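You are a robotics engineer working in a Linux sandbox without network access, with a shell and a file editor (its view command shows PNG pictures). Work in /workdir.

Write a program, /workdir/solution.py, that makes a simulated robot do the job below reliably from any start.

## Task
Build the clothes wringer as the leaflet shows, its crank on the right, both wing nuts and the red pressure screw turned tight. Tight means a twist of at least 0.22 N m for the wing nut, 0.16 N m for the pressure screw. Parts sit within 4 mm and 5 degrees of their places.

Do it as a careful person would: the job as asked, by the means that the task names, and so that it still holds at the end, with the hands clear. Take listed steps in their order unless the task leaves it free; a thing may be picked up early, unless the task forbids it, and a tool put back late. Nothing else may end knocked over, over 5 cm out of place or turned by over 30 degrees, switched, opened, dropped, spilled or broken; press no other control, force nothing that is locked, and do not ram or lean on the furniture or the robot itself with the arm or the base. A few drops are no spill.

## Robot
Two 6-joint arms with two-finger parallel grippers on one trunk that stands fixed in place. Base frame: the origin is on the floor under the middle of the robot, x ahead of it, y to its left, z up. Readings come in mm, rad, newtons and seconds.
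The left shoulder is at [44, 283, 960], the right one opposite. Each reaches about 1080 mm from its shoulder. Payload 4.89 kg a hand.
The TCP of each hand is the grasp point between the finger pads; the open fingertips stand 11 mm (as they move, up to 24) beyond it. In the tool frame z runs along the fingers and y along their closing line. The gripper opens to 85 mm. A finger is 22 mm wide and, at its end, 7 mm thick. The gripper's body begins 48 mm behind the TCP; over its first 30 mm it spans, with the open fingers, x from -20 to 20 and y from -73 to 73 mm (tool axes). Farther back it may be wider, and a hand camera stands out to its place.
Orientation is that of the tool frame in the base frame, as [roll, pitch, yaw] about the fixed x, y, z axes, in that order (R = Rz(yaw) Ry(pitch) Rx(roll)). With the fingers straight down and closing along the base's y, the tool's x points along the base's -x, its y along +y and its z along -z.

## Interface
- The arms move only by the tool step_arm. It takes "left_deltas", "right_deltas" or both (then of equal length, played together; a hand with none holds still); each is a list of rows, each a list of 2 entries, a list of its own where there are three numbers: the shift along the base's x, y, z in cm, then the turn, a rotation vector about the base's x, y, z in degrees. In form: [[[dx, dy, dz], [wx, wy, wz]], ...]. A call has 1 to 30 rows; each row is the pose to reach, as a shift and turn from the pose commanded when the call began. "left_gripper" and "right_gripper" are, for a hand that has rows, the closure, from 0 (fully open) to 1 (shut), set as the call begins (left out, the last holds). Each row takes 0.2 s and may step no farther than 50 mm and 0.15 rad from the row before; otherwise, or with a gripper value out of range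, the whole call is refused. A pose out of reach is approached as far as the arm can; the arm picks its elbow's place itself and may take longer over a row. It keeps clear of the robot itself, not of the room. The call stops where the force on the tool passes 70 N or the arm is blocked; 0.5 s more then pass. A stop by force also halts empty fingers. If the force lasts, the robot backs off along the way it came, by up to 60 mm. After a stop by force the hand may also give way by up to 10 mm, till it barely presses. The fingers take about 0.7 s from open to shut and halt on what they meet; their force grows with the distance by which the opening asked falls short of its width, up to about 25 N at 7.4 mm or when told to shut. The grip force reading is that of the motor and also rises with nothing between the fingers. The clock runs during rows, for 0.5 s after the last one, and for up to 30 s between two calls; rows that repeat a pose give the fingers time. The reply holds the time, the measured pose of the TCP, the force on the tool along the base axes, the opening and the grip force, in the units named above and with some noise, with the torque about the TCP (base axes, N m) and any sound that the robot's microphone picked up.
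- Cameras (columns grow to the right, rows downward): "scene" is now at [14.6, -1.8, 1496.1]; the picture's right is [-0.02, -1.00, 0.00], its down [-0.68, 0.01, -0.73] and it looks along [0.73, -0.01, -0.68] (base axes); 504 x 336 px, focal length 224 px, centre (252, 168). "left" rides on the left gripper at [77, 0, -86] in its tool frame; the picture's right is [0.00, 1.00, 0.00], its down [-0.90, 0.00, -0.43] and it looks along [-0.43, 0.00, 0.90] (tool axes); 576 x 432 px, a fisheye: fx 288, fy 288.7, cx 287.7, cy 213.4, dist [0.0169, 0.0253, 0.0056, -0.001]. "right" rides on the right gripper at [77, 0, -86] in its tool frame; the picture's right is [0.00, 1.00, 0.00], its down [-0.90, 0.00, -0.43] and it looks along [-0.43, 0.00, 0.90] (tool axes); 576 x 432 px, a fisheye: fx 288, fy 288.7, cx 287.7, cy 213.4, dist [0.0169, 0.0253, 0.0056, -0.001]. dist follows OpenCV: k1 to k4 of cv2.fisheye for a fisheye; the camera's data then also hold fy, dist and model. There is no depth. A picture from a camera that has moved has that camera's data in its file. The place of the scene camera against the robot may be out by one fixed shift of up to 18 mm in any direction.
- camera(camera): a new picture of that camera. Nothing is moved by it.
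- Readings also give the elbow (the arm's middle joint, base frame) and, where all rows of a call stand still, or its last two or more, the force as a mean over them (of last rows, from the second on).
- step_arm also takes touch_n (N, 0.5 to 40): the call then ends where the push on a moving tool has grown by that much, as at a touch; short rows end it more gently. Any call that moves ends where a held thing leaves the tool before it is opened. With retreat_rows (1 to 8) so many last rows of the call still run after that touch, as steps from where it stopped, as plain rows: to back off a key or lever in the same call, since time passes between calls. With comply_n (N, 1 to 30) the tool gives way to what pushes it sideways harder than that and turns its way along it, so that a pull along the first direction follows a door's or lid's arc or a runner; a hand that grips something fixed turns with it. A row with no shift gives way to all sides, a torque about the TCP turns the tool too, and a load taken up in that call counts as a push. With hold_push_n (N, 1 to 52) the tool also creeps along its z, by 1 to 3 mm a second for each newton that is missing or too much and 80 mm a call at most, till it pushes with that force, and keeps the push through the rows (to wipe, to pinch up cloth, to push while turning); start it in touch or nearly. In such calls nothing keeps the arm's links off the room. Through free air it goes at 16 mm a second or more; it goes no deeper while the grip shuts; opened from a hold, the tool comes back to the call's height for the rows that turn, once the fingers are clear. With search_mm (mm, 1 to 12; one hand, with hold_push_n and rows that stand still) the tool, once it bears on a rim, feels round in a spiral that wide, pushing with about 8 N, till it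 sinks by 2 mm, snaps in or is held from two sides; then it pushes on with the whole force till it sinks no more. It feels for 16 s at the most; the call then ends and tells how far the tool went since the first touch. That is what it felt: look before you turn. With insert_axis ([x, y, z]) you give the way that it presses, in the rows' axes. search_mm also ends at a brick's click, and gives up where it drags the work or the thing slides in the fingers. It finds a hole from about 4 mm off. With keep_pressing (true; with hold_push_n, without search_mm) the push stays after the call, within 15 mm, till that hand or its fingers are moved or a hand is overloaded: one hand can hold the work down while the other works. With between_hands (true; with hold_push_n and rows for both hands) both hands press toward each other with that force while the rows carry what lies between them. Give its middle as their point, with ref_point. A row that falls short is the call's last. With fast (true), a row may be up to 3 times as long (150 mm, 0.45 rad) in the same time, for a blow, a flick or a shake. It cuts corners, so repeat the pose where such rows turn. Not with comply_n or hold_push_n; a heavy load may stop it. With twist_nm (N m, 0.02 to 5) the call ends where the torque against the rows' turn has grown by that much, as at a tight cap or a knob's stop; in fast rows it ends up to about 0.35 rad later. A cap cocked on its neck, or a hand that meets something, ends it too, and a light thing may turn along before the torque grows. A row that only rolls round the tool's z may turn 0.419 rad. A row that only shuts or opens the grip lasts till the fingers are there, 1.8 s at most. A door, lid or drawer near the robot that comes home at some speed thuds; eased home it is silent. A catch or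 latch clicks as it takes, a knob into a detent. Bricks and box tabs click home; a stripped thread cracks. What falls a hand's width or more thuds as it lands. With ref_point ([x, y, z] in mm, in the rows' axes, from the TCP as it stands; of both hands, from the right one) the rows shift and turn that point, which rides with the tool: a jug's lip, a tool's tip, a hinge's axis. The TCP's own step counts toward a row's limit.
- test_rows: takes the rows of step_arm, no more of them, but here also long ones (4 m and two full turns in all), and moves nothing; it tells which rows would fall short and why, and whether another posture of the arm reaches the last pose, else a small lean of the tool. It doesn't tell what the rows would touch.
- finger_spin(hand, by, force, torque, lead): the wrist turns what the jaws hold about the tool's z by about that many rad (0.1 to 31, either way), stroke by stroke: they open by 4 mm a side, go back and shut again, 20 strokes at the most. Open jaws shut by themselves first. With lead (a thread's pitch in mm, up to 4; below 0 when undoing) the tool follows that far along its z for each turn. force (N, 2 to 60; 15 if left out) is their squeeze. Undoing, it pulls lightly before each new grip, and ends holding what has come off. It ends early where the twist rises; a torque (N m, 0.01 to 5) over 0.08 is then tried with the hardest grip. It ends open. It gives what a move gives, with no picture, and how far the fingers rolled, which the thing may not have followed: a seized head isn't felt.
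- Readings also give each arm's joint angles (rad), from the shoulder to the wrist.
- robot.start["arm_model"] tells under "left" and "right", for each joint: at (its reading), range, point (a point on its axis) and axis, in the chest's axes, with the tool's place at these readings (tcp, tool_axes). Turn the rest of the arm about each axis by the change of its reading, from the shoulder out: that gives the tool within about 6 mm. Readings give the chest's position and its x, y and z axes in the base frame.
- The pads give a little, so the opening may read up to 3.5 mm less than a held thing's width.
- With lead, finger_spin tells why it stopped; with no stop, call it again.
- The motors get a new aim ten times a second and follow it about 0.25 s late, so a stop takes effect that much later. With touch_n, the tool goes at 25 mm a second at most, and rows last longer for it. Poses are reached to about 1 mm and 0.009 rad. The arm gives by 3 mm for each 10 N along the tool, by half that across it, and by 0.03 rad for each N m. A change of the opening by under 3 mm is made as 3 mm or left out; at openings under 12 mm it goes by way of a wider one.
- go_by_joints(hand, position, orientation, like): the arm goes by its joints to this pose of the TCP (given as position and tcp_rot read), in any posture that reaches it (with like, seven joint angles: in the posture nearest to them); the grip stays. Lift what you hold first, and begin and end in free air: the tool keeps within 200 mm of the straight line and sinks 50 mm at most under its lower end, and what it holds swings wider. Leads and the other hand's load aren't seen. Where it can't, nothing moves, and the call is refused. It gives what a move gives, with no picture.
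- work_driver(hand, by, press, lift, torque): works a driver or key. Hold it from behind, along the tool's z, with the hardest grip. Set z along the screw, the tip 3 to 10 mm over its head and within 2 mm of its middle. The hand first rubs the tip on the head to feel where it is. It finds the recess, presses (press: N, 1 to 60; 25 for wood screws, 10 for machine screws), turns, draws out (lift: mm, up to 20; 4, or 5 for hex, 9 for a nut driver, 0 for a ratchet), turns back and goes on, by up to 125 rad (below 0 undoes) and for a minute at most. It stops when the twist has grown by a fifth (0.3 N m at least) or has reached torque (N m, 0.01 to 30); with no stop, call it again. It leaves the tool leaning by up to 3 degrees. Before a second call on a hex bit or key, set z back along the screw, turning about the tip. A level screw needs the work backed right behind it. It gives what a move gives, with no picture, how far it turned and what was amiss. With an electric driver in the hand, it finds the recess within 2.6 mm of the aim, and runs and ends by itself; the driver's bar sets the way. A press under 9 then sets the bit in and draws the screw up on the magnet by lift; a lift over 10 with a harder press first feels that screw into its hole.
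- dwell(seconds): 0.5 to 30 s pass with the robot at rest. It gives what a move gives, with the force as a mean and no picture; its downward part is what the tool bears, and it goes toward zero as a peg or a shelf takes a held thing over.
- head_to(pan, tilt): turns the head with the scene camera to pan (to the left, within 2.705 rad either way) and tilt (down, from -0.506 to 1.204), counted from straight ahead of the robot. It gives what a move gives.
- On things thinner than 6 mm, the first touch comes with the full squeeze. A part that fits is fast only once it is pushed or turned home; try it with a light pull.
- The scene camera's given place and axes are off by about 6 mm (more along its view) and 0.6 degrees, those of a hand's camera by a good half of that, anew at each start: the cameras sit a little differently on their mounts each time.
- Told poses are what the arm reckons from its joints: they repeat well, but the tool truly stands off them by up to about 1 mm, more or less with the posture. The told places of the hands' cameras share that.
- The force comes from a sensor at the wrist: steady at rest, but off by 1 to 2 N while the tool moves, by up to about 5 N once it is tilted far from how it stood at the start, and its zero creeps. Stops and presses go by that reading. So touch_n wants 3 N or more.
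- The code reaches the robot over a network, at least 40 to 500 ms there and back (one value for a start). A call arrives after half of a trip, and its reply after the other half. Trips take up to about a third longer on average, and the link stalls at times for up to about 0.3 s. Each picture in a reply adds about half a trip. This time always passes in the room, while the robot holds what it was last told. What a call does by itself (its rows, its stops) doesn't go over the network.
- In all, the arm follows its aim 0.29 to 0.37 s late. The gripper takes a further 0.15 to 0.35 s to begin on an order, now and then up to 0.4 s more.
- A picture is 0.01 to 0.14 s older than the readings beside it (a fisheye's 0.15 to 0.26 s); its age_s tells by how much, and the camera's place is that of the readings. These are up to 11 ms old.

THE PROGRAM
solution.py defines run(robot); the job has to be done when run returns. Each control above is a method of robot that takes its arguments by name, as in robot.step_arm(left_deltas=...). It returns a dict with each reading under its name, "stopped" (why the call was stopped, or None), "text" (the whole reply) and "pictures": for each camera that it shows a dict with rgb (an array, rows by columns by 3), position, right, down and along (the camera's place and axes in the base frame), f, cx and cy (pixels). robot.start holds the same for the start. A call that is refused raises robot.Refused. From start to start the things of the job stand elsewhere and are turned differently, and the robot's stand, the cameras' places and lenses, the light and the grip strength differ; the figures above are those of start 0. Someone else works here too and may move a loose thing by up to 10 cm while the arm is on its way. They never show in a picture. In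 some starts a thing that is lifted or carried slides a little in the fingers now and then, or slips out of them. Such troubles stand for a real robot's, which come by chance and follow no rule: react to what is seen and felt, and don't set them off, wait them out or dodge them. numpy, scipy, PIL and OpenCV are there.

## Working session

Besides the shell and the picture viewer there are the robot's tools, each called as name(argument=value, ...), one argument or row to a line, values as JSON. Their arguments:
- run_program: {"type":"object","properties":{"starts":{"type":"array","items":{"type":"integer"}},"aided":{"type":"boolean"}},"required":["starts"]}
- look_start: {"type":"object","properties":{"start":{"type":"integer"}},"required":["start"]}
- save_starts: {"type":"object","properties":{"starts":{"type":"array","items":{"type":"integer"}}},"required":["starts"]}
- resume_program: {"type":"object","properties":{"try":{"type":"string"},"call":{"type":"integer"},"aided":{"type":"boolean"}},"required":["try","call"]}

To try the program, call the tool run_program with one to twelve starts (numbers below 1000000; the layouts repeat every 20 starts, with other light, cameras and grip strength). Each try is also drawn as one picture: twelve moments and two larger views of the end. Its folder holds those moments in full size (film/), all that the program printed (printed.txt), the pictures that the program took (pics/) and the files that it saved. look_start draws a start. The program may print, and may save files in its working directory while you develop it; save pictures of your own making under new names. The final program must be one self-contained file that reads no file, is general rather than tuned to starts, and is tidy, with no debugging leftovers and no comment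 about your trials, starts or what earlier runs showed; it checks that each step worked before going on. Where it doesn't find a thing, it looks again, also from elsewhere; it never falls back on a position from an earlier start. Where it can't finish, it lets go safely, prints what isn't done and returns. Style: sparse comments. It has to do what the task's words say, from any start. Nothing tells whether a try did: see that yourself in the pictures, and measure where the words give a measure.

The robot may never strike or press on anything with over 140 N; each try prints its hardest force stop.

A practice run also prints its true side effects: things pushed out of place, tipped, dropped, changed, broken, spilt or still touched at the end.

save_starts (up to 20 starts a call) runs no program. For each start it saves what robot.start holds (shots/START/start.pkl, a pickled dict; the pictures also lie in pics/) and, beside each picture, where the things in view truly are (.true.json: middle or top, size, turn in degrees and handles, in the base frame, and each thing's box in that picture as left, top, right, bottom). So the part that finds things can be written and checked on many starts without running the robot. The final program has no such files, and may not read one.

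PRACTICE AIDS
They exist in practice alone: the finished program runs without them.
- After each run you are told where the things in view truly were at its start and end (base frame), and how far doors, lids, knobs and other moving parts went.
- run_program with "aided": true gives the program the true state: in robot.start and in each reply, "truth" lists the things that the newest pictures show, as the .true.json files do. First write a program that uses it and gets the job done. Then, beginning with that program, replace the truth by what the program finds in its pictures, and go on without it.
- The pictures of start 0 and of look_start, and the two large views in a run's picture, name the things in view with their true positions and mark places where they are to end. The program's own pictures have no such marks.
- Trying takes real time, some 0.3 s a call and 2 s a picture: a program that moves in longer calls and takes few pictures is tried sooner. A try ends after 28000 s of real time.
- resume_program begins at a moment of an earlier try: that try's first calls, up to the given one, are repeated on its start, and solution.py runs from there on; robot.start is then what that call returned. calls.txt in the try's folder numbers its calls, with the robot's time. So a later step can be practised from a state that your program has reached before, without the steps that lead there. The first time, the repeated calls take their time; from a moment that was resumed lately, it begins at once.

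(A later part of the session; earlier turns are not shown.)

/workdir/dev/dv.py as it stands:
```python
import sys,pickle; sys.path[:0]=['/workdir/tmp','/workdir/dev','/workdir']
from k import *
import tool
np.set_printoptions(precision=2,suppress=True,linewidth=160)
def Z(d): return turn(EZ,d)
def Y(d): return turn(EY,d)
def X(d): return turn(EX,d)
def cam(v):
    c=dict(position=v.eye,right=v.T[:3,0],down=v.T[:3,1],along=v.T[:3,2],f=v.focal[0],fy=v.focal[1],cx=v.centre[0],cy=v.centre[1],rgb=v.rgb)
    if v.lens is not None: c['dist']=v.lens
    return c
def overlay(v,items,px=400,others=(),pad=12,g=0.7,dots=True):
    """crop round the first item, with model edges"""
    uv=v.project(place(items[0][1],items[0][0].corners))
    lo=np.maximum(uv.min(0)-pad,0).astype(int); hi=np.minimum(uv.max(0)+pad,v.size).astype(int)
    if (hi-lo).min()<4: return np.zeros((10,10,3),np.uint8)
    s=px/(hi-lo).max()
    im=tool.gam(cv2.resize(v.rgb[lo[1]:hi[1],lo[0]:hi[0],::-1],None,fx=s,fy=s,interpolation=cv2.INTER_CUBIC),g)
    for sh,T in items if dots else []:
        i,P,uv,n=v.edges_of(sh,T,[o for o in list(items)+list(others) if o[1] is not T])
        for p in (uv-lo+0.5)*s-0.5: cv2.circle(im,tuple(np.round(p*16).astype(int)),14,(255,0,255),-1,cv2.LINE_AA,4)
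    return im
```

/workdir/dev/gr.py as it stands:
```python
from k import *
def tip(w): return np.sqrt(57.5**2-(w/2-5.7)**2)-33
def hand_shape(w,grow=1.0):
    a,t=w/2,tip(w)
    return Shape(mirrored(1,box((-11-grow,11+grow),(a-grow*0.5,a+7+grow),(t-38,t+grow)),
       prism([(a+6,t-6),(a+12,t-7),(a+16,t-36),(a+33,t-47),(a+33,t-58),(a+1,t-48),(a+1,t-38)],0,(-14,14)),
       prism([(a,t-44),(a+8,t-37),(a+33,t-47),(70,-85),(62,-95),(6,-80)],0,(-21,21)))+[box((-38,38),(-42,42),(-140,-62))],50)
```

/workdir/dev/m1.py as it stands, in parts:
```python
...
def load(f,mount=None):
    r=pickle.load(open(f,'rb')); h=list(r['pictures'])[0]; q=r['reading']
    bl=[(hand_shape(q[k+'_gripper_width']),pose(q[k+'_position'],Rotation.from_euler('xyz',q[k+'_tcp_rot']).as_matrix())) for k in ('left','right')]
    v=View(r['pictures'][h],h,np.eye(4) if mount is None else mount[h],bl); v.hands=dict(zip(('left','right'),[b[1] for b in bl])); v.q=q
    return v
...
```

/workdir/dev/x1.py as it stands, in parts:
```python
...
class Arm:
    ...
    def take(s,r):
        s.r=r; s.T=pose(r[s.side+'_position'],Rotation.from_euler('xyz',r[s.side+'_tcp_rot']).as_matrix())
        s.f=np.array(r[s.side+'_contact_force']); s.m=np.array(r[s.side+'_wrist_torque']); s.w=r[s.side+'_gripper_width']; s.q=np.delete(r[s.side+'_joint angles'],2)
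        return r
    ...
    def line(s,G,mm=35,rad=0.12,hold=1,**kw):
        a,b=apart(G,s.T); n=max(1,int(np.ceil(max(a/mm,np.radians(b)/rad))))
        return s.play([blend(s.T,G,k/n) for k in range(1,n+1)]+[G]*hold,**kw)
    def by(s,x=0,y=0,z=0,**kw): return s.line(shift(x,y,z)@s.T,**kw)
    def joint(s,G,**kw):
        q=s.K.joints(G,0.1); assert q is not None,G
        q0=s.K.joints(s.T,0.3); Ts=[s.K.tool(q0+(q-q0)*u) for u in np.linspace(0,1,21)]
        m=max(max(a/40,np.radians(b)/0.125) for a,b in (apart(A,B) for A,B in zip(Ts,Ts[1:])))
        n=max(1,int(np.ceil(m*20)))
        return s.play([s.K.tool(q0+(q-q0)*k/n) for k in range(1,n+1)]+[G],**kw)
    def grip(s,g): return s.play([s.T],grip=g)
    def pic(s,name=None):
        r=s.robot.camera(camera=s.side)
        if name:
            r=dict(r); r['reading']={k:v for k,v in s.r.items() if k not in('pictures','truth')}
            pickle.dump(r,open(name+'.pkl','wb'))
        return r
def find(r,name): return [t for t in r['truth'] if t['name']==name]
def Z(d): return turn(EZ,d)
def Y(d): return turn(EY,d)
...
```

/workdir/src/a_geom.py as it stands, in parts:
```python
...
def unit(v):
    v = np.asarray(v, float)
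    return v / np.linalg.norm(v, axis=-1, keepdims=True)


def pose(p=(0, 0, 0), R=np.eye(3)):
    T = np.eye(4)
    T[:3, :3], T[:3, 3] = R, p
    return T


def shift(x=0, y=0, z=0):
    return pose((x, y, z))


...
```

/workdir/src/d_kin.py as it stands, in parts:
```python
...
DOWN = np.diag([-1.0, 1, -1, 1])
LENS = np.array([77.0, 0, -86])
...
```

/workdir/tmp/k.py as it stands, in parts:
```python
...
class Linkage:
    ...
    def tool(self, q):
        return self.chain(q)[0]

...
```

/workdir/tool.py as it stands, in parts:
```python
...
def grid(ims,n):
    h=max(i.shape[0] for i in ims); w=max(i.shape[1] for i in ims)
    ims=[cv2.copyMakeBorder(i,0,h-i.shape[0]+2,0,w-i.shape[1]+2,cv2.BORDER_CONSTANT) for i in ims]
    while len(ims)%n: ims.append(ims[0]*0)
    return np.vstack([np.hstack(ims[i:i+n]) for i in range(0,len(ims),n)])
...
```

run_program(
  starts=[15,9,2],
  aided=true,
)

```text
start 15: the program ran to its end; ended at 80 s after 61 calls; force stops 0; side effects: none; picture: runs/007_start15/film.png
truly, at the start (base frame, mm): wringer frame middle [785.0, 40.0, 855.0], turned -90.0 degrees; drip pan middle [728.0, 393.0, 756.0], turned 179.0 degrees; wooden bearing middle [570.0, 159.0, 760.0], turned -81.0 degrees; brass bearing middle [622.0, -107.0, 763.0], turned 1.0 degrees; wooden bearing middle [543.0, 34.0, 751.0], turned 64.0 degrees; brass bearing middle [537.0, -115.0, 754.0], turned 92.0 degrees; crank roller middle [729.0, -192.0, 771.0], turned 0.0 degrees; plain roller middle [700.0, 314.0, 771.0], turned 0.0 degrees; leaf spring middle [678.0, -271.0, 761.0], turned -177.0 degrees; top bar middle [695.0, 235.0, 766.0], turned 0.0 degrees; feed board middle [687.0, -377.0, 750.0], turned 180.0 degrees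; wing nut middle [631.0, 60.0, 755.0], turned -30.0 degrees; wing nut middle [605.0, 0.0, 759.0], turned 0.0 degrees; pressure screw middle [569.0, -57.0, 758.0], turned 169.0 degrees; red mailer left inner wall middle [690.0, -458.0, 741.0], turned to 0.0 degrees (shut 90.0, open 0.0); wringer parts board middle [725.0, 40.0, 764.0], turned -90.0 degrees
truly, at the end (base frame, mm): wringer frame middle [785.0, 40.0, 855.0], turned -90.0 degrees; drip pan middle [728.0, 393.0, 756.0], turned 179.0 degrees; wooden bearing middle [570.0, 159.0, 760.0], turned -81.0 degrees; brass bearing middle [622.0, -107.0, 763.0], turned 1.0 degrees; wooden bearing middle [543.0, 34.0, 751.0], turned 64.0 degrees; brass bearing middle [537.0, -115.0, 754.0], turned 92.0 degrees; crank roller middle [729.0, -192.0, 771.0], turned 0.0 degrees; plain roller middle [700.0, 314.0, 771.0], turned 0.0 degrees; leaf spring middle [678.0, -271.0, 761.0], turned -177.0 degrees; top bar middle [695.0, 235.0, 766.0], turned 0.0 degrees; feed board middle [687.0, -377.0, 750.0], turned 180.0 degrees; wing nut middle [631.0, 60.0, 755.0], turned -30.0 degrees; wing nut middle [782.0, 58.0, 781.0], turned -87.0 degrees; pressure screw middle [569.0, -57.0, 758.0], turned 169.0 degrees; wringer parts board middle [725.0, 40.0, 764.0], turned -90.0 degrees; leaflet middle [1040.0, 210.0, 873.0], turned -92.0 degrees
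truly, parts that move: red mailer left inner wall turns from 90 (shut) to 0 (open) degrees: 0 at the start, 0 to 0 on the way, 0 at the end; red mailer left front ear turns from 90 (shut) to 0 (open) degrees: -0 at the start, -0 to -0 on the way, -0 at the end
orce on the tool changed by as much as was asked; the commanded pose now lies on the row's line, as far along as the tool got ["stopped in row 10 (left hand): the force on the tool changed by as much as was asked; the commanded pose now lies on the row's line, as far along as the tool got"]
   T [772.4 148.8 994.3] f [ 0.4 -0.1 -0.1] m [0.03 0.05 0.02] w 4.0 [([631.0, 60.0, 755.0], -30.0, 115, [744.0, 766.0]), ([774.0, 149.0, 971.0], 0.0, 1, [961.0, 982.0])]
   T [772.6 148.6 994.3] f [ 0.4  0.1 -0.6] m [-0.01  0.06  0.  ] w 4.0 [([631.0, 60.0, 755.0], -30.0, 115, [744.0, 766.0]), ([774.0, 148.0, 971.0], -29.0, 1, [961.0, 982.0])]
   T [772.4 148.7 994.3] f [ 0.3  0.2 -0.7] m [-0.03  0.05  0.  ] w 4.0 [([631.0, 60.0, 755.0], -30.0, 115, [744.0, 766.0]), ([773.0, 147.0, 971.0], -60.0, 1, [961.0, 982.0])]
   T [772.4 148.7 994.3] f [ 0.1 -0.4 -0.6] m [0.07 0.02 0.01] w 4.0 [([631.0, 60.0, 755.0], -30.0, 115, [744.0, 766.0]), ([772.0, 147.0, 972.0], -89.0, 1, [961.0, 982.0])]
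  >> None ['heard: thud']
   T [772.4 148.7 994.4] f [ 0.3 -0.3 -0.6] m [0.05 0.05 0.01] w 26.0 [([631.0, 60.0, 755.0], -30.0, 115, [744.0, 766.0]), ([782.0, 58.0, 781.0], -87.0, 0, [771.0, 792.0])]
['time: 63.6', 'fingers rolled: 0.0', 'strokes: 0', 'stopped: the jaws are shut, and hold nothing']
   T [772.4 148.7 994.3] f [ 0.4 -0.3 -0.5] m [0.05 0.05 0.01] w 0.0 [([631.0, 60.0, 755.0], -30.0, 115, [744.0, 766.0]), ([782.0, 58.0, 781.0], -87.0, 0, [771.0, 792.0])]
['time: 67.7', 'fingers rolled: 0.0', 'strokes: 0', 'stopped: the jaws are shut, and hold nothing']
   T [772.4 148.7 994.3] f [ 0.1 -0.3 -0.4] m [0.05 0.02 0.  ] w 0.0 [([631.0, 60.0, 755.0], -30.0, 115, [744.0, 766.0]), ([782.0, 58.0, 781.0], -87.0, 0, [771.0, 792.0])]
['time: 71.8', 'fingers rolled: 0.0', 'strokes: 0', 'stopped: the jaws are shut, and hold nothing']
   T [772.4 148.7 994.3] f [ 0.3 -0.1 -0.4] m [0.02 0.05 0.  ] w 0.0 [([631.0, 60.0, 755.0], -30.0, 115, [744.0, 766.0]), ([782.0, 58.0, 781.0], -87.0, 0, [771.0, 792.0])]
['time: 76.0', 'fingers rolled: 0.0', 'strokes: 0', 'stopped: the jaws are shut, and hold nothing']
   T [772.4 148.7 994.3] f [ 0.2 -0.2 -0.6] m [0.04 0.02 0.  ] w 0.0 [([631.0, 60.0, 755.0], -30.0, 115, [744.0, 766.0]), ([782.0, 58.0, 781.0], -87.0, 0, [771.0, 792.0])]
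   T [ 772.   148.3 1044.4] f [-0.1 -0.3 -1.3] m [ 0.04 -0.01 -0.01] w 0.0 [([631.0, 60.0, 755.0], -30.0, 115, [744.0, 766.0]), ([782.0, 58.0, 781.0], -87.0, 0, [771.0, 792.0])]
wall 6919.578107595444 125.40859031677246 79.2

start 9: the program crashed; ended at 46 s after 28 calls; force stops 0; side effects: wringer thumb is still touched; picture: runs/007_start9/film.png
truly, at the start (base frame, mm): wringer frame middle [789.0, 12.0, 855.0], turned -90.0 degrees; drip pan middle [785.0, 361.0, 756.0], turned 5.0 degrees; wooden bearing middle [659.0, -41.0, 760.0], turned -142.0 degrees; brass bearing middle [616.0, 83.0, 763.0], turned 32.0 degrees; wooden bearing middle [596.0, 132.0, 760.0], turned -30.0 degrees; brass bearing middle [542.0, -113.0, 754.0], turned -78.0 degrees; crank roller middle [733.0, -219.0, 771.0], turned 0.0 degrees; plain roller middle [704.0, 286.0, 771.0], turned 0.0 degrees; leaf spring middle [699.0, -263.0, 761.0], turned 0.0 degrees; top bar middle [703.0, 223.0, 766.0], turned -177.0 degrees; feed board middle [643.0, -325.0, 766.0], turned 4.0 degrees; wing nut middle [571.0, 39.0, 755.0], turned -101.0 degrees; wing nut middle [577.0, -59.0, 755.0], turned -11.0 degrees; pressure screw middle [609.0, -98.0, 780.0], turned 0.0 degrees; red mailer left inner wall middle [690.0, -458.0, 741.0], turned to 0.0 degrees (shut 90.0, open 0.0); wringer parts board middle [729.0, 12.0, 764.0], turned -90.0 degrees
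truly, at the end (base frame, mm): wringer frame middle [789.0, 12.0, 855.0], turned -90.0 degrees; drip pan middle [785.0, 361.0, 756.0], turned 5.0 degrees; wooden bearing middle [659.0, -41.0, 760.0], turned -142.0 degrees; brass bearing middle [616.0, 83.0, 763.0], turned 32.0 degrees; wooden bearing middle [596.0, 132.0, 760.0], turned -30.0 degrees; brass bearing middle [542.0, -113.0, 754.0], turned -78.0 degrees; crank roller middle [733.0, -219.0, 771.0], turned 0.0 degrees; plain roller middle [704.0, 286.0, 771.0], turned 0.0 degrees; leaf spring middle [699.0, -263.0, 761.0], turned 0.0 degrees; top bar middle [703.0, 223.0, 766.0], turned -177.0 degrees; feed board middle [643.0, -325.0, 766.0], turned 4.0 degrees; wing nut middle [571.0, 39.0, 755.0], turned -101.0 degrees; wing nut middle [577.0, -59.0, 755.0], turned -11.0 degrees; pressure screw middle [600.0, 1.0, 985.0], turned -60.0 degrees; wringer parts board middle [729.0, 12.0, 764.0], turned -90.0 degrees; red mailer left front ear middle [605.0, -541.0, 741.0], turned to -0.0 degrees (shut 90.0, open 0.0)
truly, parts that move: red mailer left inner wall turns from 90 (shut) to 0 (open) degrees: 0 at the start, 0 to 0 on the way, 0 at the end; red mailer left front ear turns from 90 (shut) to 0 (open) degrees: -0 at the start, -0 to -0 on the way, -0 at the end
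wall 6794.259813785553
frame [-0.68  0.14 -0.2  -0.    0.   -0.  ] 0.5946432547444743 [-1.34 -1.79 -1.21  0.    0.    0.  ]
bar [-0.53  0.06 -1.77 -0.01 -0.    0.  ] 0.8353916335288747
screw [-0.48  0.68 -0.41 -0.01  0.   -0.  ] 0.2374322516355008
Traceback (most recent call last):
  File "solution.py", line 549, in run
    Q.joint(G2@shift(0,0,-150),grip=1); Q.line(G2)
    ~~~~~~~^^^^^^^^^^^^^^^^^^^^^^^^^^^
  File "solution.py", line 489, in joint
    q=s.K.joints(G,0.1); assert q is not None,G
                                ^^^^^^^^^^^^^
AssertionError: [[  0.77  -0.     0.64 445.54]
 [ -0.64  -0.     0.77 -71.28]
 [ -0.    -1.    -0.   984.  ]
 [  0.     0.     0.     1.  ]]

start 2: the program ran to its end; ended at 135 s after 74 calls; force stops 0; side effects: none; picture: runs/007_start2/film.png
truly, at the start (base frame, mm): wringer frame middle [785.0, 92.0, 855.0], turned -91.0 degrees; drip pan middle [706.0, 445.0, 756.0], turned -1.0 degrees; wooden bearing middle [547.0, 230.0, 755.0], turned -145.0 degrees; brass bearing middle [686.0, 138.0, 763.0], turned 167.0 degrees; wooden bearing middle [603.0, 174.0, 760.0], turned -96.0 degrees; brass bearing middle [611.0, 57.0, 763.0], turned -173.0 degrees; crank roller middle [726.0, -139.0, 771.0], turned -1.0 degrees; plain roller middle [705.0, 367.0, 771.0], turned -1.0 degrees; leaf spring middle [691.0, -182.0, 761.0], turned -1.0 degrees; top bar middle [699.0, 288.0, 766.0], turned -1.0 degrees; feed board middle [672.0, -300.0, 761.0], turned 13.0 degrees; wing nut middle [623.0, 117.0, 755.0], turned 66.0 degrees; wing nut middle [545.0, 64.0, 747.0], turned 35.0 degrees; pressure screw middle [669.0, 36.0, 758.0], turned 63.0 degrees; red mailer left inner wall middle [690.0, -408.0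, 741.0], turned to 0.0 degrees (shut 90.0, open 0.0); red mailer left wall top middle [690.0, -443.0, 741.0], turned to 0.0 degrees (shut 90.0, open 0.0)
truly, at the end (base frame, mm): wringer frame middle [755.0, 120.0, 863.0], turned -110.0 degrees; drip pan middle [707.0, 448.0, 778.0], turned 0.0 degrees; wooden bearing middle [547.0, 230.0, 755.0], turned -145.0 degrees; brass bearing middle [677.0, 144.0, 763.0], turned 159.0 degrees; wooden bearing middle [791.0, 222.0, 831.0], turned -110.0 degrees; brass bearing middle [611.0, 57.0, 763.0], turned -173.0 degrees; crank roller middle [726.0, -139.0, 771.0], turned -1.0 degrees; plain roller middle [705.0, 367.0, 771.0], turned -1.0 degrees; leaf spring middle [691.0, -182.0, 761.0], turned -1.0 degrees; top bar middle [699.0, 288.0, 766.0], turned -1.0 degrees; feed board middle [672.0, -300.0, 761.0], turned 13.0 degrees; wing nut middle [623.0, 117.0, 755.0], turned 66.0 degrees; wing nut middle [545.0, 64.0, 747.0], turned 35.0 degrees; pressure screw middle [656.0, 48.0, 758.0], turned 62.0 degrees; wringer parts board middle [725.0, 93.0, 764.0], turned -91.0 degrees; red mailer left front ear middle [605.0, -491.0, 741.0], turned to -0.0 degrees (shut 90.0, open 0.0)
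truly, parts that move: red mailer left inner wall turns from 90 (shut) to 0 (open) degrees: 0 at the start, 0 to 0 on the way, 0 at the end; red mailer left wall top turns from 90 (shut) to 0 (open) degrees: 0 at the start, 0 to 0 on the way, 0 at the end; red mailer left front ear turns from 90 (shut) to 0 (open) degrees: -0 at the start, -0 to -0 on the way, -0 at the end
0.  ]
wood [-1.55 -0.64 -1.19  0.01  0.02  0.01] 0.5356849766999928
 align [-0.25 -0.23  0.21 -0.   -0.   -0.  ] 0.5027267409899259 [ 1.42  0.19 -0.   -0.   -0.   -0.  ] 0.6100725480556216
 align [-0.05 -0.    0.51  0.   -0.   -0.  ] 0.5157253660662258 [ 0.16 -0.19 -0.05 -0.   -0.    0.  ] 0.6294922509868621
   T [787.9 201.7 960.7] f [ 0.8 -0.6  0.6] m [ 0.08  0.15 -0.03] w 25.1 [([547.0, 230.0, 755.0], -145.0, 25, [740.0, 771.0]), ([790.0, 201.0, 945.0], -91.0, 1, [934.0, 956.0])]
  >> stopped in row 9 (left hand): the force on the tool changed by as much as was asked; the commanded pose now lies on the row's line, as far along as the tool got ["stopped in row 9 (left hand): the force on the tool changed by as much as was asked; the commanded pose now lies on the row's line, as far along as the tool got"]
   T [787.  201.7 949.2] f [ 0.4 -1.   0.6] m [0.14 0.2  0.  ] w 25.1 [([547.0, 230.0, 755.0], -145.0, 25, [740.0, 771.0]), ([789.0, 201.0, 934.0], -91.0, 1, [922.0, 945.0])]
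  >> None ['heard: thud']
   T [787.  201.8 949.3] f [ 1.1 -0.7  0.4] m [ 0.1   0.19 -0.01] w 38.4 [([547.0, 230.0, 755.0], -145.0, 25, [740.0, 771.0]), ([788.0, 202.0, 830.0], -91.0, 0, [819.0, 841.0])]
pan [-0.1   0.23 -0.91 -0.    0.02  0.  ] 0.6735067577256745
pan 58.1
 align [-0.39 -0.17  1.61 -0.   -0.01 -0.  ] 0.7402229428444571 [-0.27 -0.28 -0.02  0.   -0.    0.  ] 0.5845216918813575
   T [787.   91.9 875.8] f [-0.2 -0.8 -0.8] m [ 0.12 -0.03  0.01] w 58.1 [([787.0, 91.0, 864.0], -91.0, 1, [855.0, 872.0])]
  >> stopped in row 9 (left hand): the held thing left the tool; the commanded pose is now the measured one ['stopped in row 9 (left hand): the held thing left the tool; the commanded pose is now the measured one']
  >> stopped in row 11 (left hand): the force on the tool changed by as much as was asked; the commanded pose now lies on the row's line, as far along as the tool got ["stopped in row 11 (left hand): the force on the tool changed by as much as was asked; the commanded pose now lies on the row's line, as far along as the tool got"]
0.0 [ 2.4 -0.8  1.9]
[ 2.8 -0.3  1.5] [ 0.02  0.45 -0.02]
[ 2.7 -0.7  1.7] [0.05 0.48 0.01]
[ 2.8 -0.6  1.5] [0.05 0.46 0.  ]
[ 2.8 -1.   1.6] [0.07 0.47 0.04]
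[ 2.7 -1.1  1.5] [0.06 0.46 0.04]
[ 2.9 -0.5  1.8] [0.03 0.49 0.  ]
[ 3.  -0.4  1.6] [ 0.01  0.48 -0.01]
   T [585.3 203.4 870.3] f [ 3.1 -0.3  1.1] m [ 0.01  0.45 -0.02] w 51.3 [([755.0, 120.0, 863.0], -110.0, 4, [748.0, 977.0])]
wall 6979.412534713745 188.14983463287354 134.1
```

```bash
cd /workdir && head -c 1500 runs/007_start15/printed.txt; echo; head -c 600 runs/007_start2/printed.txt; echo; tail -32 runs/007_start2/calls.txt | cut -c1-220
```

```text
wall 6794.16951918602
frame [ 0.08 -0.91 -0.07  0.    0.    0.  ] 0.6280916957242141 [ 1.17  0.31  4.12 -0.    0.    0.  ]
nut [-0.94 -0.95 -1.04 -0.    0.   -0.  ] 0.5410791794739145
 align [ 0.44 -0.05  0.2  -0.   -0.01 -0.  ] 0.24468770981190144 [ 0.41 -0.12 -0.1   0.   -0.    0.  ] 0.6773858083370871
 align [-0.02  0.08 -0.12  0.   -0.    0.  ] 0.19319288242730273 [ 0.3  -0.5  -0.08  0.    0.   -0.  ] 0.689704592566359
   T [ 772.6  148.5 1000.7] f [-0.4 -0.6 -0.8] m [ 0.08 -0.05  0.01] w 4.0 [([631.0, 60.0, 755.0], -30.0, 115, [744.0, 766.0]), ([774.0, 149.0, 978.0], 0.0, 1, [967.0, 989.0])]
  >> stopped in row 10 (left hand): the force on the tool changed by as much as was asked; the commanded pose now lies on the row's line, as far along as the tool got ["stopped in row 10 (left hand): the force on the tool changed by as much as was asked; the commanded pose now lies on the row's line, as far along as the tool got"]
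   T [772.4 148.8 994.3] f [ 0.4 -0.1 -0.1] m [0.03 0.05 0.02] w 4.0 [([631.0, 60.0, 755.0], -30.0, 115, [744.0, 766.0]), ([774.0, 149.0, 971.0], 0.0, 1, [961.0, 982.0])]
   T [772.6 148.6 994.3] f [ 0.4  0.1 -0.6] m [-0.01  0.06  0.  ] w 4.0 [([631.0, 60.0, 755.0], -30.0, 115, [744.0, 766.0]), ([774.0, 148.0, 971.0], -29.0, 1, [961.0, 982.0])]
   T [772.4 148.7 994.3] f [ 0.3  0.2 -0.7] m [-0.03  0.05  0.  ] w 4.0 [([631.0, 60.0, 755.0], -30.0, 115, [744.0, 766.0]), ([773.0, 147.0, 971.0], -60.0, 1, [961.0, 982.0])]
   T [772.4 148.7 994.3] f [ 0.1 -0.4 -0
wall 6791.26270198822
frame [-0.04 -0.84 -0.08 -0.    0.   -0.02] 0.629358526574819 [-1.47 -2.35 -5.55 -0.    0.01  0.  ]
wood [-1.55 -0.64 -1.19  0.01  0.02  0.01] 0.5356849766999928
 align [-0.25 -0.23  0.21 -0.   -0.   -0.  ] 0.5027267409899259 [ 1.42  0.19 -0.   -0.   -0.   -0.  ] 0.6100725480556216
 align [-0.05 -0.    0.51  0.   -0.   -0.  ] 0.5157253660662258 [ 0.16 -0.19 -0.05 -0.   -0.    0.  ] 0.6294922509868621
   T [787.9 201.7 960.7] f [ 0.8 -0.6  0.6] m [ 0.08  0.15 -0.03] w 25.1 [([547.0, 230.0, 755.0], -145.0, 25, [740.0, 771.0]), ([790.0, 201.0, 945.0], -91.0, 1, [934.0, 956.0
43 65.3 s step_arm
44 65.5 s camera
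45 69.0 s step_arm
46 71.9 s step_arm
47 74.3 s step_arm
48 77.0 s step_arm
49 80.7 s step_arm
50 81.8 s step_arm
51 82.0 s camera
52 83.8 s step_arm
53 89.9 s step_arm
54 90.2 s camera
55 91.3 s step_arm
56 91.6 s camera
57 93.9 s step_arm
58 97.6 s step_arm
59 101.4 s step_arm
60 103.0 s step_arm
61 105.8 s step_arm
62 109.2 s step_arm
63 113.8 s step_arm
64 115.7 s step_arm
65 117.8 s step_arm
66 119.9 s step_arm
67 122.0 s step_arm
68 124.1 s step_arm
69 126.2 s step_arm
70 128.3 s step_arm
71 130.5 s step_arm
72 132.4 s step_arm
73 134.1 s step_arm
74 134.3 s camera
```

View /workdir/runs/007_start2/film.png

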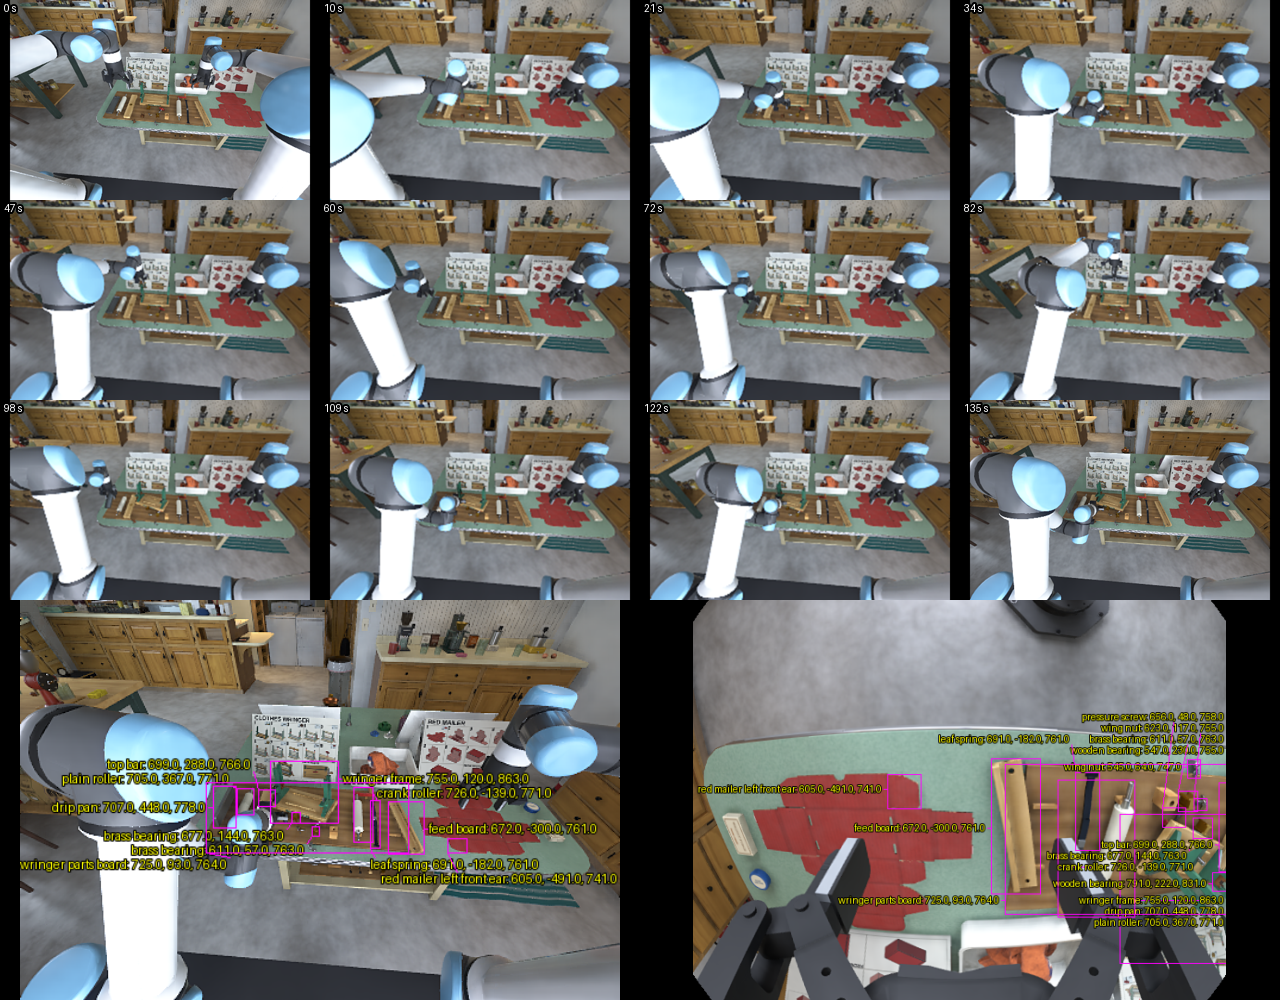

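```bash
cd /workdir && export OMP_NUM_THREADS=1 && cat src/a_geom.py src/c_vision.py src/d_kin.py > tmp/k.py && cat > dev/t1.py <<'E'
from m1 import *
ims=[]
for f in ['007_start15/nut0','007_start15/nut1','007_start15/nut_touch','007_start2/wood0','007_start2/wood_in','007_start2/pan0']:
    v=load('runs/'+f+'.pkl'); im=tool.gam(v.rgb[...,::-1].copy(),0.7)
    ims.append(cv2.resize(im[190:382,160:416],None,fx=2.3,fy=2.3,interpolation=cv2.INTER_CUBIC) if 'pan' not in f else im)
cv2.imwrite('tmp/a.png',tool.grid(ims,3))
E
python3 dev/t1.py
```

```text
(no output)
```

View /workdir/tmp/a.png

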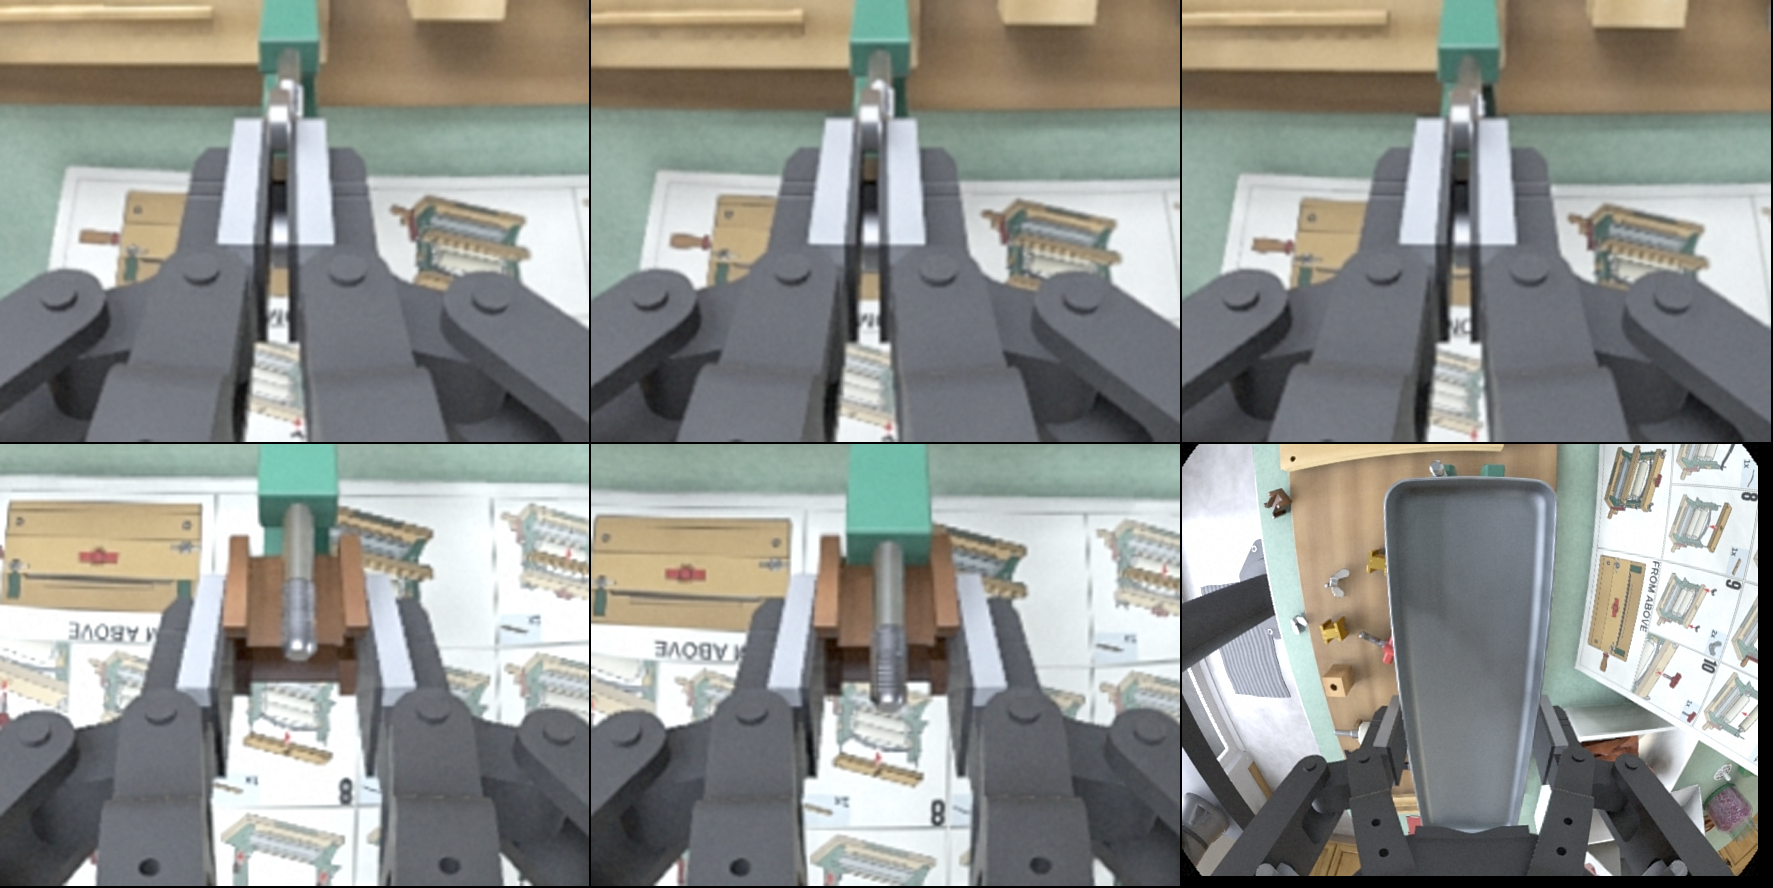

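```bash
cd /workdir && sed -n '18,34p' runs/007_start15/calls.txt | tr '\n' ';'; tail -4 runs/007_start9/calls.txt; cat > dev/e3.py <<'E'
def run(robot):
    np.set_printoptions(precision=2,suppress=True,linewidth=160)
    L=Arm(robot,'left'); Q=Arm(robot,'right')
    def tell(A,name):
        r=A.pic(); t=sorted(find(r,name),key=lambda t:np.linalg.norm(t['centre']-A.T[:3,3]))[0]; print('T',A.T[:3,3],'f',A.f,'m',A.m,'w',A.w,t['centre'],t['yaw'],t['tilt'],t['foot_top_z']); return t
    def say(A,r):
        A.take(r); print([l for l in r['text'].split('\n') if not l.startswith(('left_','right_','chest','head','left joints','right joints'))])
    if L.T[0,3]>700:
        L.by(-2.7,1.2,0); tell(L,'wing nut'); L.line(shift(0,0,-16)@L.T,mm=1,touch_n=3); t=tell(L,'wing nut')
        if t['foot_top_z'][0]>960:
            say(L,robot.step_arm(left_deltas=[[[0,0,0],[0,0,0]]]*3,hold_push_n=6,search_mm=3)); tell(L,'wing nut')
        for k in range(3):
            L.line(L.T@Z(30),hold=2); tell(L,'wing nut')
        L.grip(0.8); tell(L,'wing nut')
        for k in range(4):
            say(L,robot.finger_spin(hand='left',by=6.28,lead=1,torque=0.25)); tell(L,'wing nut'); L.pic(f'spin{k}')
        L.by(z=50); tell(L,'wing nut')
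    else:
        P=np.array([600,0,1020.]); V=Z(50)@Y(-90)@Z(-90)@DOWN; G2=pose(P+[0,0,-36]-90*V[:3,:3]@unit([-0.05,0,1])-V[:3,:3]@LENS,V[:3,:3])
        Q.joint(G2@shift(0,0,-150),grip=1); Q.line(G2)
        for k in range(4):
            L.joint(shift(*P)@Z(-130+45*k)@DOWN); Q.take(L.r); Q.pic(f'screw{k}')
        Q.line(G2@shift(0,0,-150)); L.take(Q.r)
        L.joint(shift(703,223,900)@DOWN); L.by(z=-58); t=tell(L,'pressure screw'); L.by(703-t['centre'][0],223-t['centre'][1]); tell(L,'pressure screw')
        L.line(shift(0,0,-20)@L.T,mm=1,touch_n=3); t=tell(L,'pressure screw')
        if t['foot_top_z'][0]>775:
            say(L,robot.step_arm(left_deltas=[[[0,0,0],[0,0,0]]]*3,hold_push_n=6,search_mm=3)); tell(L,'pressure screw')
        for k in range(3):
            L.line(L.T@Z(30),hold=2); tell(L,'pressure screw')
        L.grip(0.65); tell(L,'pressure screw')
        for k in range(3):
            say(L,robot.finger_spin(hand='left',by=6.28,lead=1.5,torque=0.18)); tell(L,'pressure screw'); L.pic(f'spin{k}')
        L.by(z=50); tell(L,'pressure screw')
E
(cat src/a_geom.py src/c_vision.py src/d_kin.py; grep -hv '^from k' dev/shapes.py dev/gr.py; cat dev/x1.py dev/e3.py) > solution.py; python3 -c "import solution"
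```

```text
18 30.9 s step_arm;19 32.4 s step_arm;20 35.0 s step_arm;21 37.3 s step_arm;22 38.6 s step_arm;23 39.6 s step_arm;24 39.9 s camera;25 41.6 s step_arm;26 42.7 s step_arm;27 42.9 s camera;28 44.7 s step_arm;29 44.9 s camera;30 47.8 s step_arm;31 48.0 s camera;32 49.2 s step_arm;33 49.4 s camera;34 51.8 s step_arm;25 39.8 s step_arm
26 41.9 s step_arm
27 43.6 s step_arm
28 46.3 s step_arm
```

resume_program(
  try="007_start15",
  call=28,
  aided=true,
)

```text
start 15: the program ran to its end; ended at 191 s after 26 calls; force stops 0; side effects: none; picture: runs/008_start15/film.png
truly, at the start (base frame, mm): wringer frame middle [785.0, 40.0, 855.0], turned -90.0 degrees; drip pan middle [728.0, 393.0, 756.0], turned 179.0 degrees; wooden bearing middle [570.0, 159.0, 760.0], turned -81.0 degrees; brass bearing middle [622.0, -107.0, 763.0], turned 1.0 degrees; wooden bearing middle [543.0, 34.0, 751.0], turned 64.0 degrees; brass bearing middle [537.0, -115.0, 754.0], turned 92.0 degrees; crank roller middle [729.0, -192.0, 771.0], turned 0.0 degrees; plain roller middle [700.0, 314.0, 771.0], turned 0.0 degrees; leaf spring middle [678.0, -271.0, 761.0], turned -177.0 degrees; top bar middle [695.0, 235.0, 766.0], turned 0.0 degrees; feed board middle [687.0, -377.0, 750.0], turned 180.0 degrees; wing nut middle [631.0, 60.0, 755.0], turned -30.0 degrees; wing nut middle [605.0, 0.0, 759.0], turned 0.0 degrees; pressure screw middle [569.0, -57.0, 758.0], turned 169.0 degrees; red mailer left inner wall middle [690.0, -458.0, 741.0], turned to 0.0 degrees (shut 90.0, open 0.0); wringer parts board middle [725.0, 40.0, 764.0], turned -90.0 degrees
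truly, at the end (base frame, mm): wringer frame middle [784.0, 40.0, 855.0], turned -90.0 degrees; drip pan middle [728.0, 393.0, 756.0], turned 179.0 degrees; wooden bearing middle [570.0, 159.0, 760.0], turned -81.0 degrees; brass bearing middle [622.0, -107.0, 763.0], turned 1.0 degrees; wooden bearing middle [543.0, 34.0, 751.0], turned 64.0 degrees; brass bearing middle [537.0, -115.0, 754.0], turned 92.0 degrees; crank roller middle [729.0, -192.0, 771.0], turned 0.0 degrees; plain roller middle [700.0, 314.0, 771.0], turned 0.0 degrees; leaf spring middle [678.0, -271.0, 761.0], turned -177.0 degrees; top bar middle [695.0, 235.0, 766.0], turned 0.0 degrees; feed board middle [687.0, -377.0, 750.0], turned 180.0 degrees; wing nut middle [631.0, 60.0, 755.0], turned -30.0 degrees; wing nut middle [770.0, 150.0, 965.0], turned -88.0 degrees; pressure screw middle [569.0, -57.0, 758.0], turned 169.0 degrees; wringer parts board middle [725.0, 40.0, 764.0], turned -90.0 degrees; leaflet middle [1040.0, 210.0, 873.0], turned -92.0 degrees
truly, parts that move: red mailer left inner wall turns from 90 (shut) to 0 (open) degrees: 0 at the start, 0 to 0 on the way, 0 at the end; red mailer left front ear turns from 90 (shut) to 0 (open) degrees: -0 at the start, -0 to -0 on the way, -0 at the end
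T [ 769.3  149.8 1000.6] f [ 0.  -0.2 -0.8] m [0.04 0.   0.01] w 4.0 [771.0, 150.0, 978.0] 0.0 1 [967.0, 989.0]
  >> stopped in row 14 (left hand): the force on the tool changed by as much as was asked; the commanded pose now lies on the row's line, as far along as the tool got ["stopped in row 14 (left hand): the force on the tool changed by as much as was asked; the commanded pose now lies on the row's line, as far along as the tool got"]
T [769.5 149.6 988.4] f [-0.9 -0.4 -0.2] m [ 0.06 -0.05  0.01] w 4.0 [771.0, 150.0, 965.0] 1.0 0 [955.0, 976.0]
T [769.8 150.5 988.4] f [-0.4  3.6 -0.6] m [-0.04 -0.05  0.05] w 4.0 [771.0, 150.0, 965.0] -29.0 0 [955.0, 976.0]
T [770.2 151.1 988.3] f [ 2.6  4.1 -0.9] m [ 0.1  -0.11  0.05] w 4.0 [771.0, 150.0, 965.0] -60.0 0 [955.0, 976.0]
T [770.9 151.4 988.3] f [ 5.5  3.8 -1.7] m [ 0.24 -0.21  0.04] w 4.0 [771.0, 150.0, 965.0] -90.0 0 [955.0, 976.0]
T [770.9 151.5 988.3] f [-0.2 -0.4 -0.7] m [ 0.06 -0.01  0.01] w 16.7 [771.0, 150.0, 965.0] -90.0 0 [955.0, 976.0]
['time: 90.9', 'fingers rolled: 6.283', 'strokes: 3']
T [770.8 149.5 988.1] f [-0.3 -0.5 -0.8] m [ 0.09 -0.04  0.  ] w 12.7 [770.0, 150.0, 965.0] -89.0 0 [955.0, 976.0]
['time: 121.6', 'fingers rolled: 6.283', 'strokes: 3']
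T [770.6 150.3 988.4] f [ 0.   0.  -0.9] m [0.01 0.02 0.  ] w 12.7 [770.0, 150.0, 965.0] -89.0 0 [955.0, 976.0]
['time: 150.9', 'fingers rolled: 6.283', 'strokes: 3']
T [770.5 150.1 988.4] f [-0.7 -0.2 -0.8] m [ 0.04 -0.09  0.  ] w 12.7 [770.0, 150.0, 965.0] -89.0 0 [955.0, 976.0]
['time: 188.4', 'fingers rolled: 6.283', 'strokes: 3']
T [770.2 149.2 988.3] f [ 0.   0.1 -0.9] m [-0.01  0.01 -0.01] w 12.7 [770.0, 150.0, 965.0] -88.0 0 [955.0, 976.0]
T [ 770.3  149.1 1038.3] f [-0.1 -0.2 -0.5] m [ 0.05 -0.01 -0.02] w 12.7 [770.0, 150.0, 965.0] -88.0 0 [955.0, 976.0]
```

resume_program(
  try="007_start9",
  call=28,
  aided=true,
)

```text
start 9: the program ran to its end; ended at 172 s after 37 calls; force stops 0; side effects: none; picture: runs/009_start9/film.png
truly, at the start (base frame, mm): wringer frame middle [789.0, 12.0, 855.0], turned -90.0 degrees; drip pan middle [785.0, 361.0, 756.0], turned 5.0 degrees; wooden bearing middle [659.0, -41.0, 760.0], turned -142.0 degrees; brass bearing middle [616.0, 83.0, 763.0], turned 32.0 degrees; wooden bearing middle [596.0, 132.0, 760.0], turned -30.0 degrees; brass bearing middle [542.0, -113.0, 754.0], turned -78.0 degrees; crank roller middle [733.0, -219.0, 771.0], turned 0.0 degrees; plain roller middle [704.0, 286.0, 771.0], turned 0.0 degrees; leaf spring middle [699.0, -263.0, 761.0], turned 0.0 degrees; top bar middle [703.0, 223.0, 766.0], turned -177.0 degrees; feed board middle [643.0, -325.0, 766.0], turned 4.0 degrees; wing nut middle [571.0, 39.0, 755.0], turned -101.0 degrees; wing nut middle [577.0, -59.0, 755.0], turned -11.0 degrees; pressure screw middle [609.0, -98.0, 780.0], turned 0.0 degrees; red mailer left inner wall middle [690.0, -458.0, 741.0], turned to 0.0 degrees (shut 90.0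, open 0.0); wringer parts board middle [729.0, 12.0, 764.0], turned -90.0 degrees
truly, at the end (base frame, mm): wringer frame middle [789.0, 12.0, 855.0], turned -90.0 degrees; drip pan middle [785.0, 361.0, 756.0], turned 5.0 degrees; wooden bearing middle [659.0, -41.0, 760.0], turned -142.0 degrees; brass bearing middle [616.0, 83.0, 763.0], turned 32.0 degrees; wooden bearing middle [596.0, 132.0, 760.0], turned -30.0 degrees; brass bearing middle [542.0, -113.0, 754.0], turned -78.0 degrees; crank roller middle [733.0, -219.0, 771.0], turned 0.0 degrees; plain roller middle [704.0, 286.0, 771.0], turned 0.0 degrees; leaf spring middle [699.0, -263.0, 761.0], turned 0.0 degrees; top bar middle [703.0, 223.0, 766.0], turned 174.0 degrees; feed board middle [643.0, -325.0, 766.0], turned 4.0 degrees; wing nut middle [571.0, 39.0, 755.0], turned -102.0 degrees; wing nut middle [577.0, -59.0, 755.0], turned -11.0 degrees; pressure screw middle [703.0, 223.0, 784.0], turned -102.0 degrees; wringer parts board middle [729.0, 12.0, 764.0], turned -90.0 degrees; leaflet middle [1036.0, 113.0, 873.0], turned -95.0 degrees
truly, parts that move: red mailer left inner wall turns from 90 (shut) to 0 (open) degrees: 0 at the start, 0 to 0 on the way, 0 at the end; red mailer left front ear turns from 90 (shut) to 0 (open) degrees: -0 at the start, -0 to -0 on the way, -0 at the end
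T [702.7 223.5 842. ] f [ 0.1  0.6 -0.9] m [-0.09  0.02  0.  ] w 17.9 [703.0, 224.0, 807.0] 0.0 0 [780.0, 834.0]
T [703.  222.6 841.7] f [-0.1  0.5 -0.9] m [-0.08 -0.01  0.  ] w 17.9 [703.0, 223.0, 807.0] 0.0 0 [780.0, 833.0]
T [703.  222.5 822. ] f [-0.1  0.  -0.3] m [ 0.01 -0.02  0.01] w 17.9 [703.0, 223.0, 787.0] 0.0 0 [760.0, 813.0]
T [703.  222.5 821.9] f [ 0.3 -0.4 -0.2] m [0.06 0.03 0.  ] w 17.9 [703.0, 223.0, 787.0] -30.0 0 [760.0, 813.0]
T [703.1 222.5 821.7] f [ 0.1 -0.1 -0.7] m [-0.01  0.02 -0.01] w 17.9 [703.0, 223.0, 786.0] -60.0 0 [760.0, 813.0]
T [703.1 222.5 821.9] f [-0.1 -0.4 -0.9] m [ 0.07 -0.02 -0.01] w 17.9 [704.0, 223.0, 787.0] -90.0 1 [760.0, 813.0]
T [703.1 222.5 822. ] f [-0.2 -0.6  0. ] m [ 0.09 -0.03  0.  ] w 29.9 [704.0, 223.0, 784.0] -90.0 0 [758.0, 811.0]
['time: 112.4', 'fingers rolled: 6.283', 'strokes: 3']
T [703.2 222.6 820.5] f [-0.1 -0.1  0.3] m [ 0.01 -0.01  0.  ] w 28.1 [704.0, 223.0, 784.0] -103.0 0 [757.0, 811.0]
['time: 141.4', 'fingers rolled: 6.283', 'strokes: 3']
T [701.7 222.8 818.5] f [-0.5 -0.4  0.2] m [ 0.06 -0.07 -0.01] w 28.1 [702.0, 222.0, 784.0] -102.0 0 [757.0, 811.0]
['time: 170.4', 'fingers rolled: 6.283', 'strokes: 3']
T [702.3 223.1 817.4] f [0.5 0.  0. ] m [-0.01  0.08  0.01] w 28.1 [703.0, 223.0, 784.0] -102.0 0 [757.0, 811.0]
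T [702.4 223.  867.5] f [ 0.   0.3 -0.3] m [-0.04  0.   -0.02] w 28.1 [703.0, 223.0, 784.0] -102.0 0 [757.0, 811.0]
```

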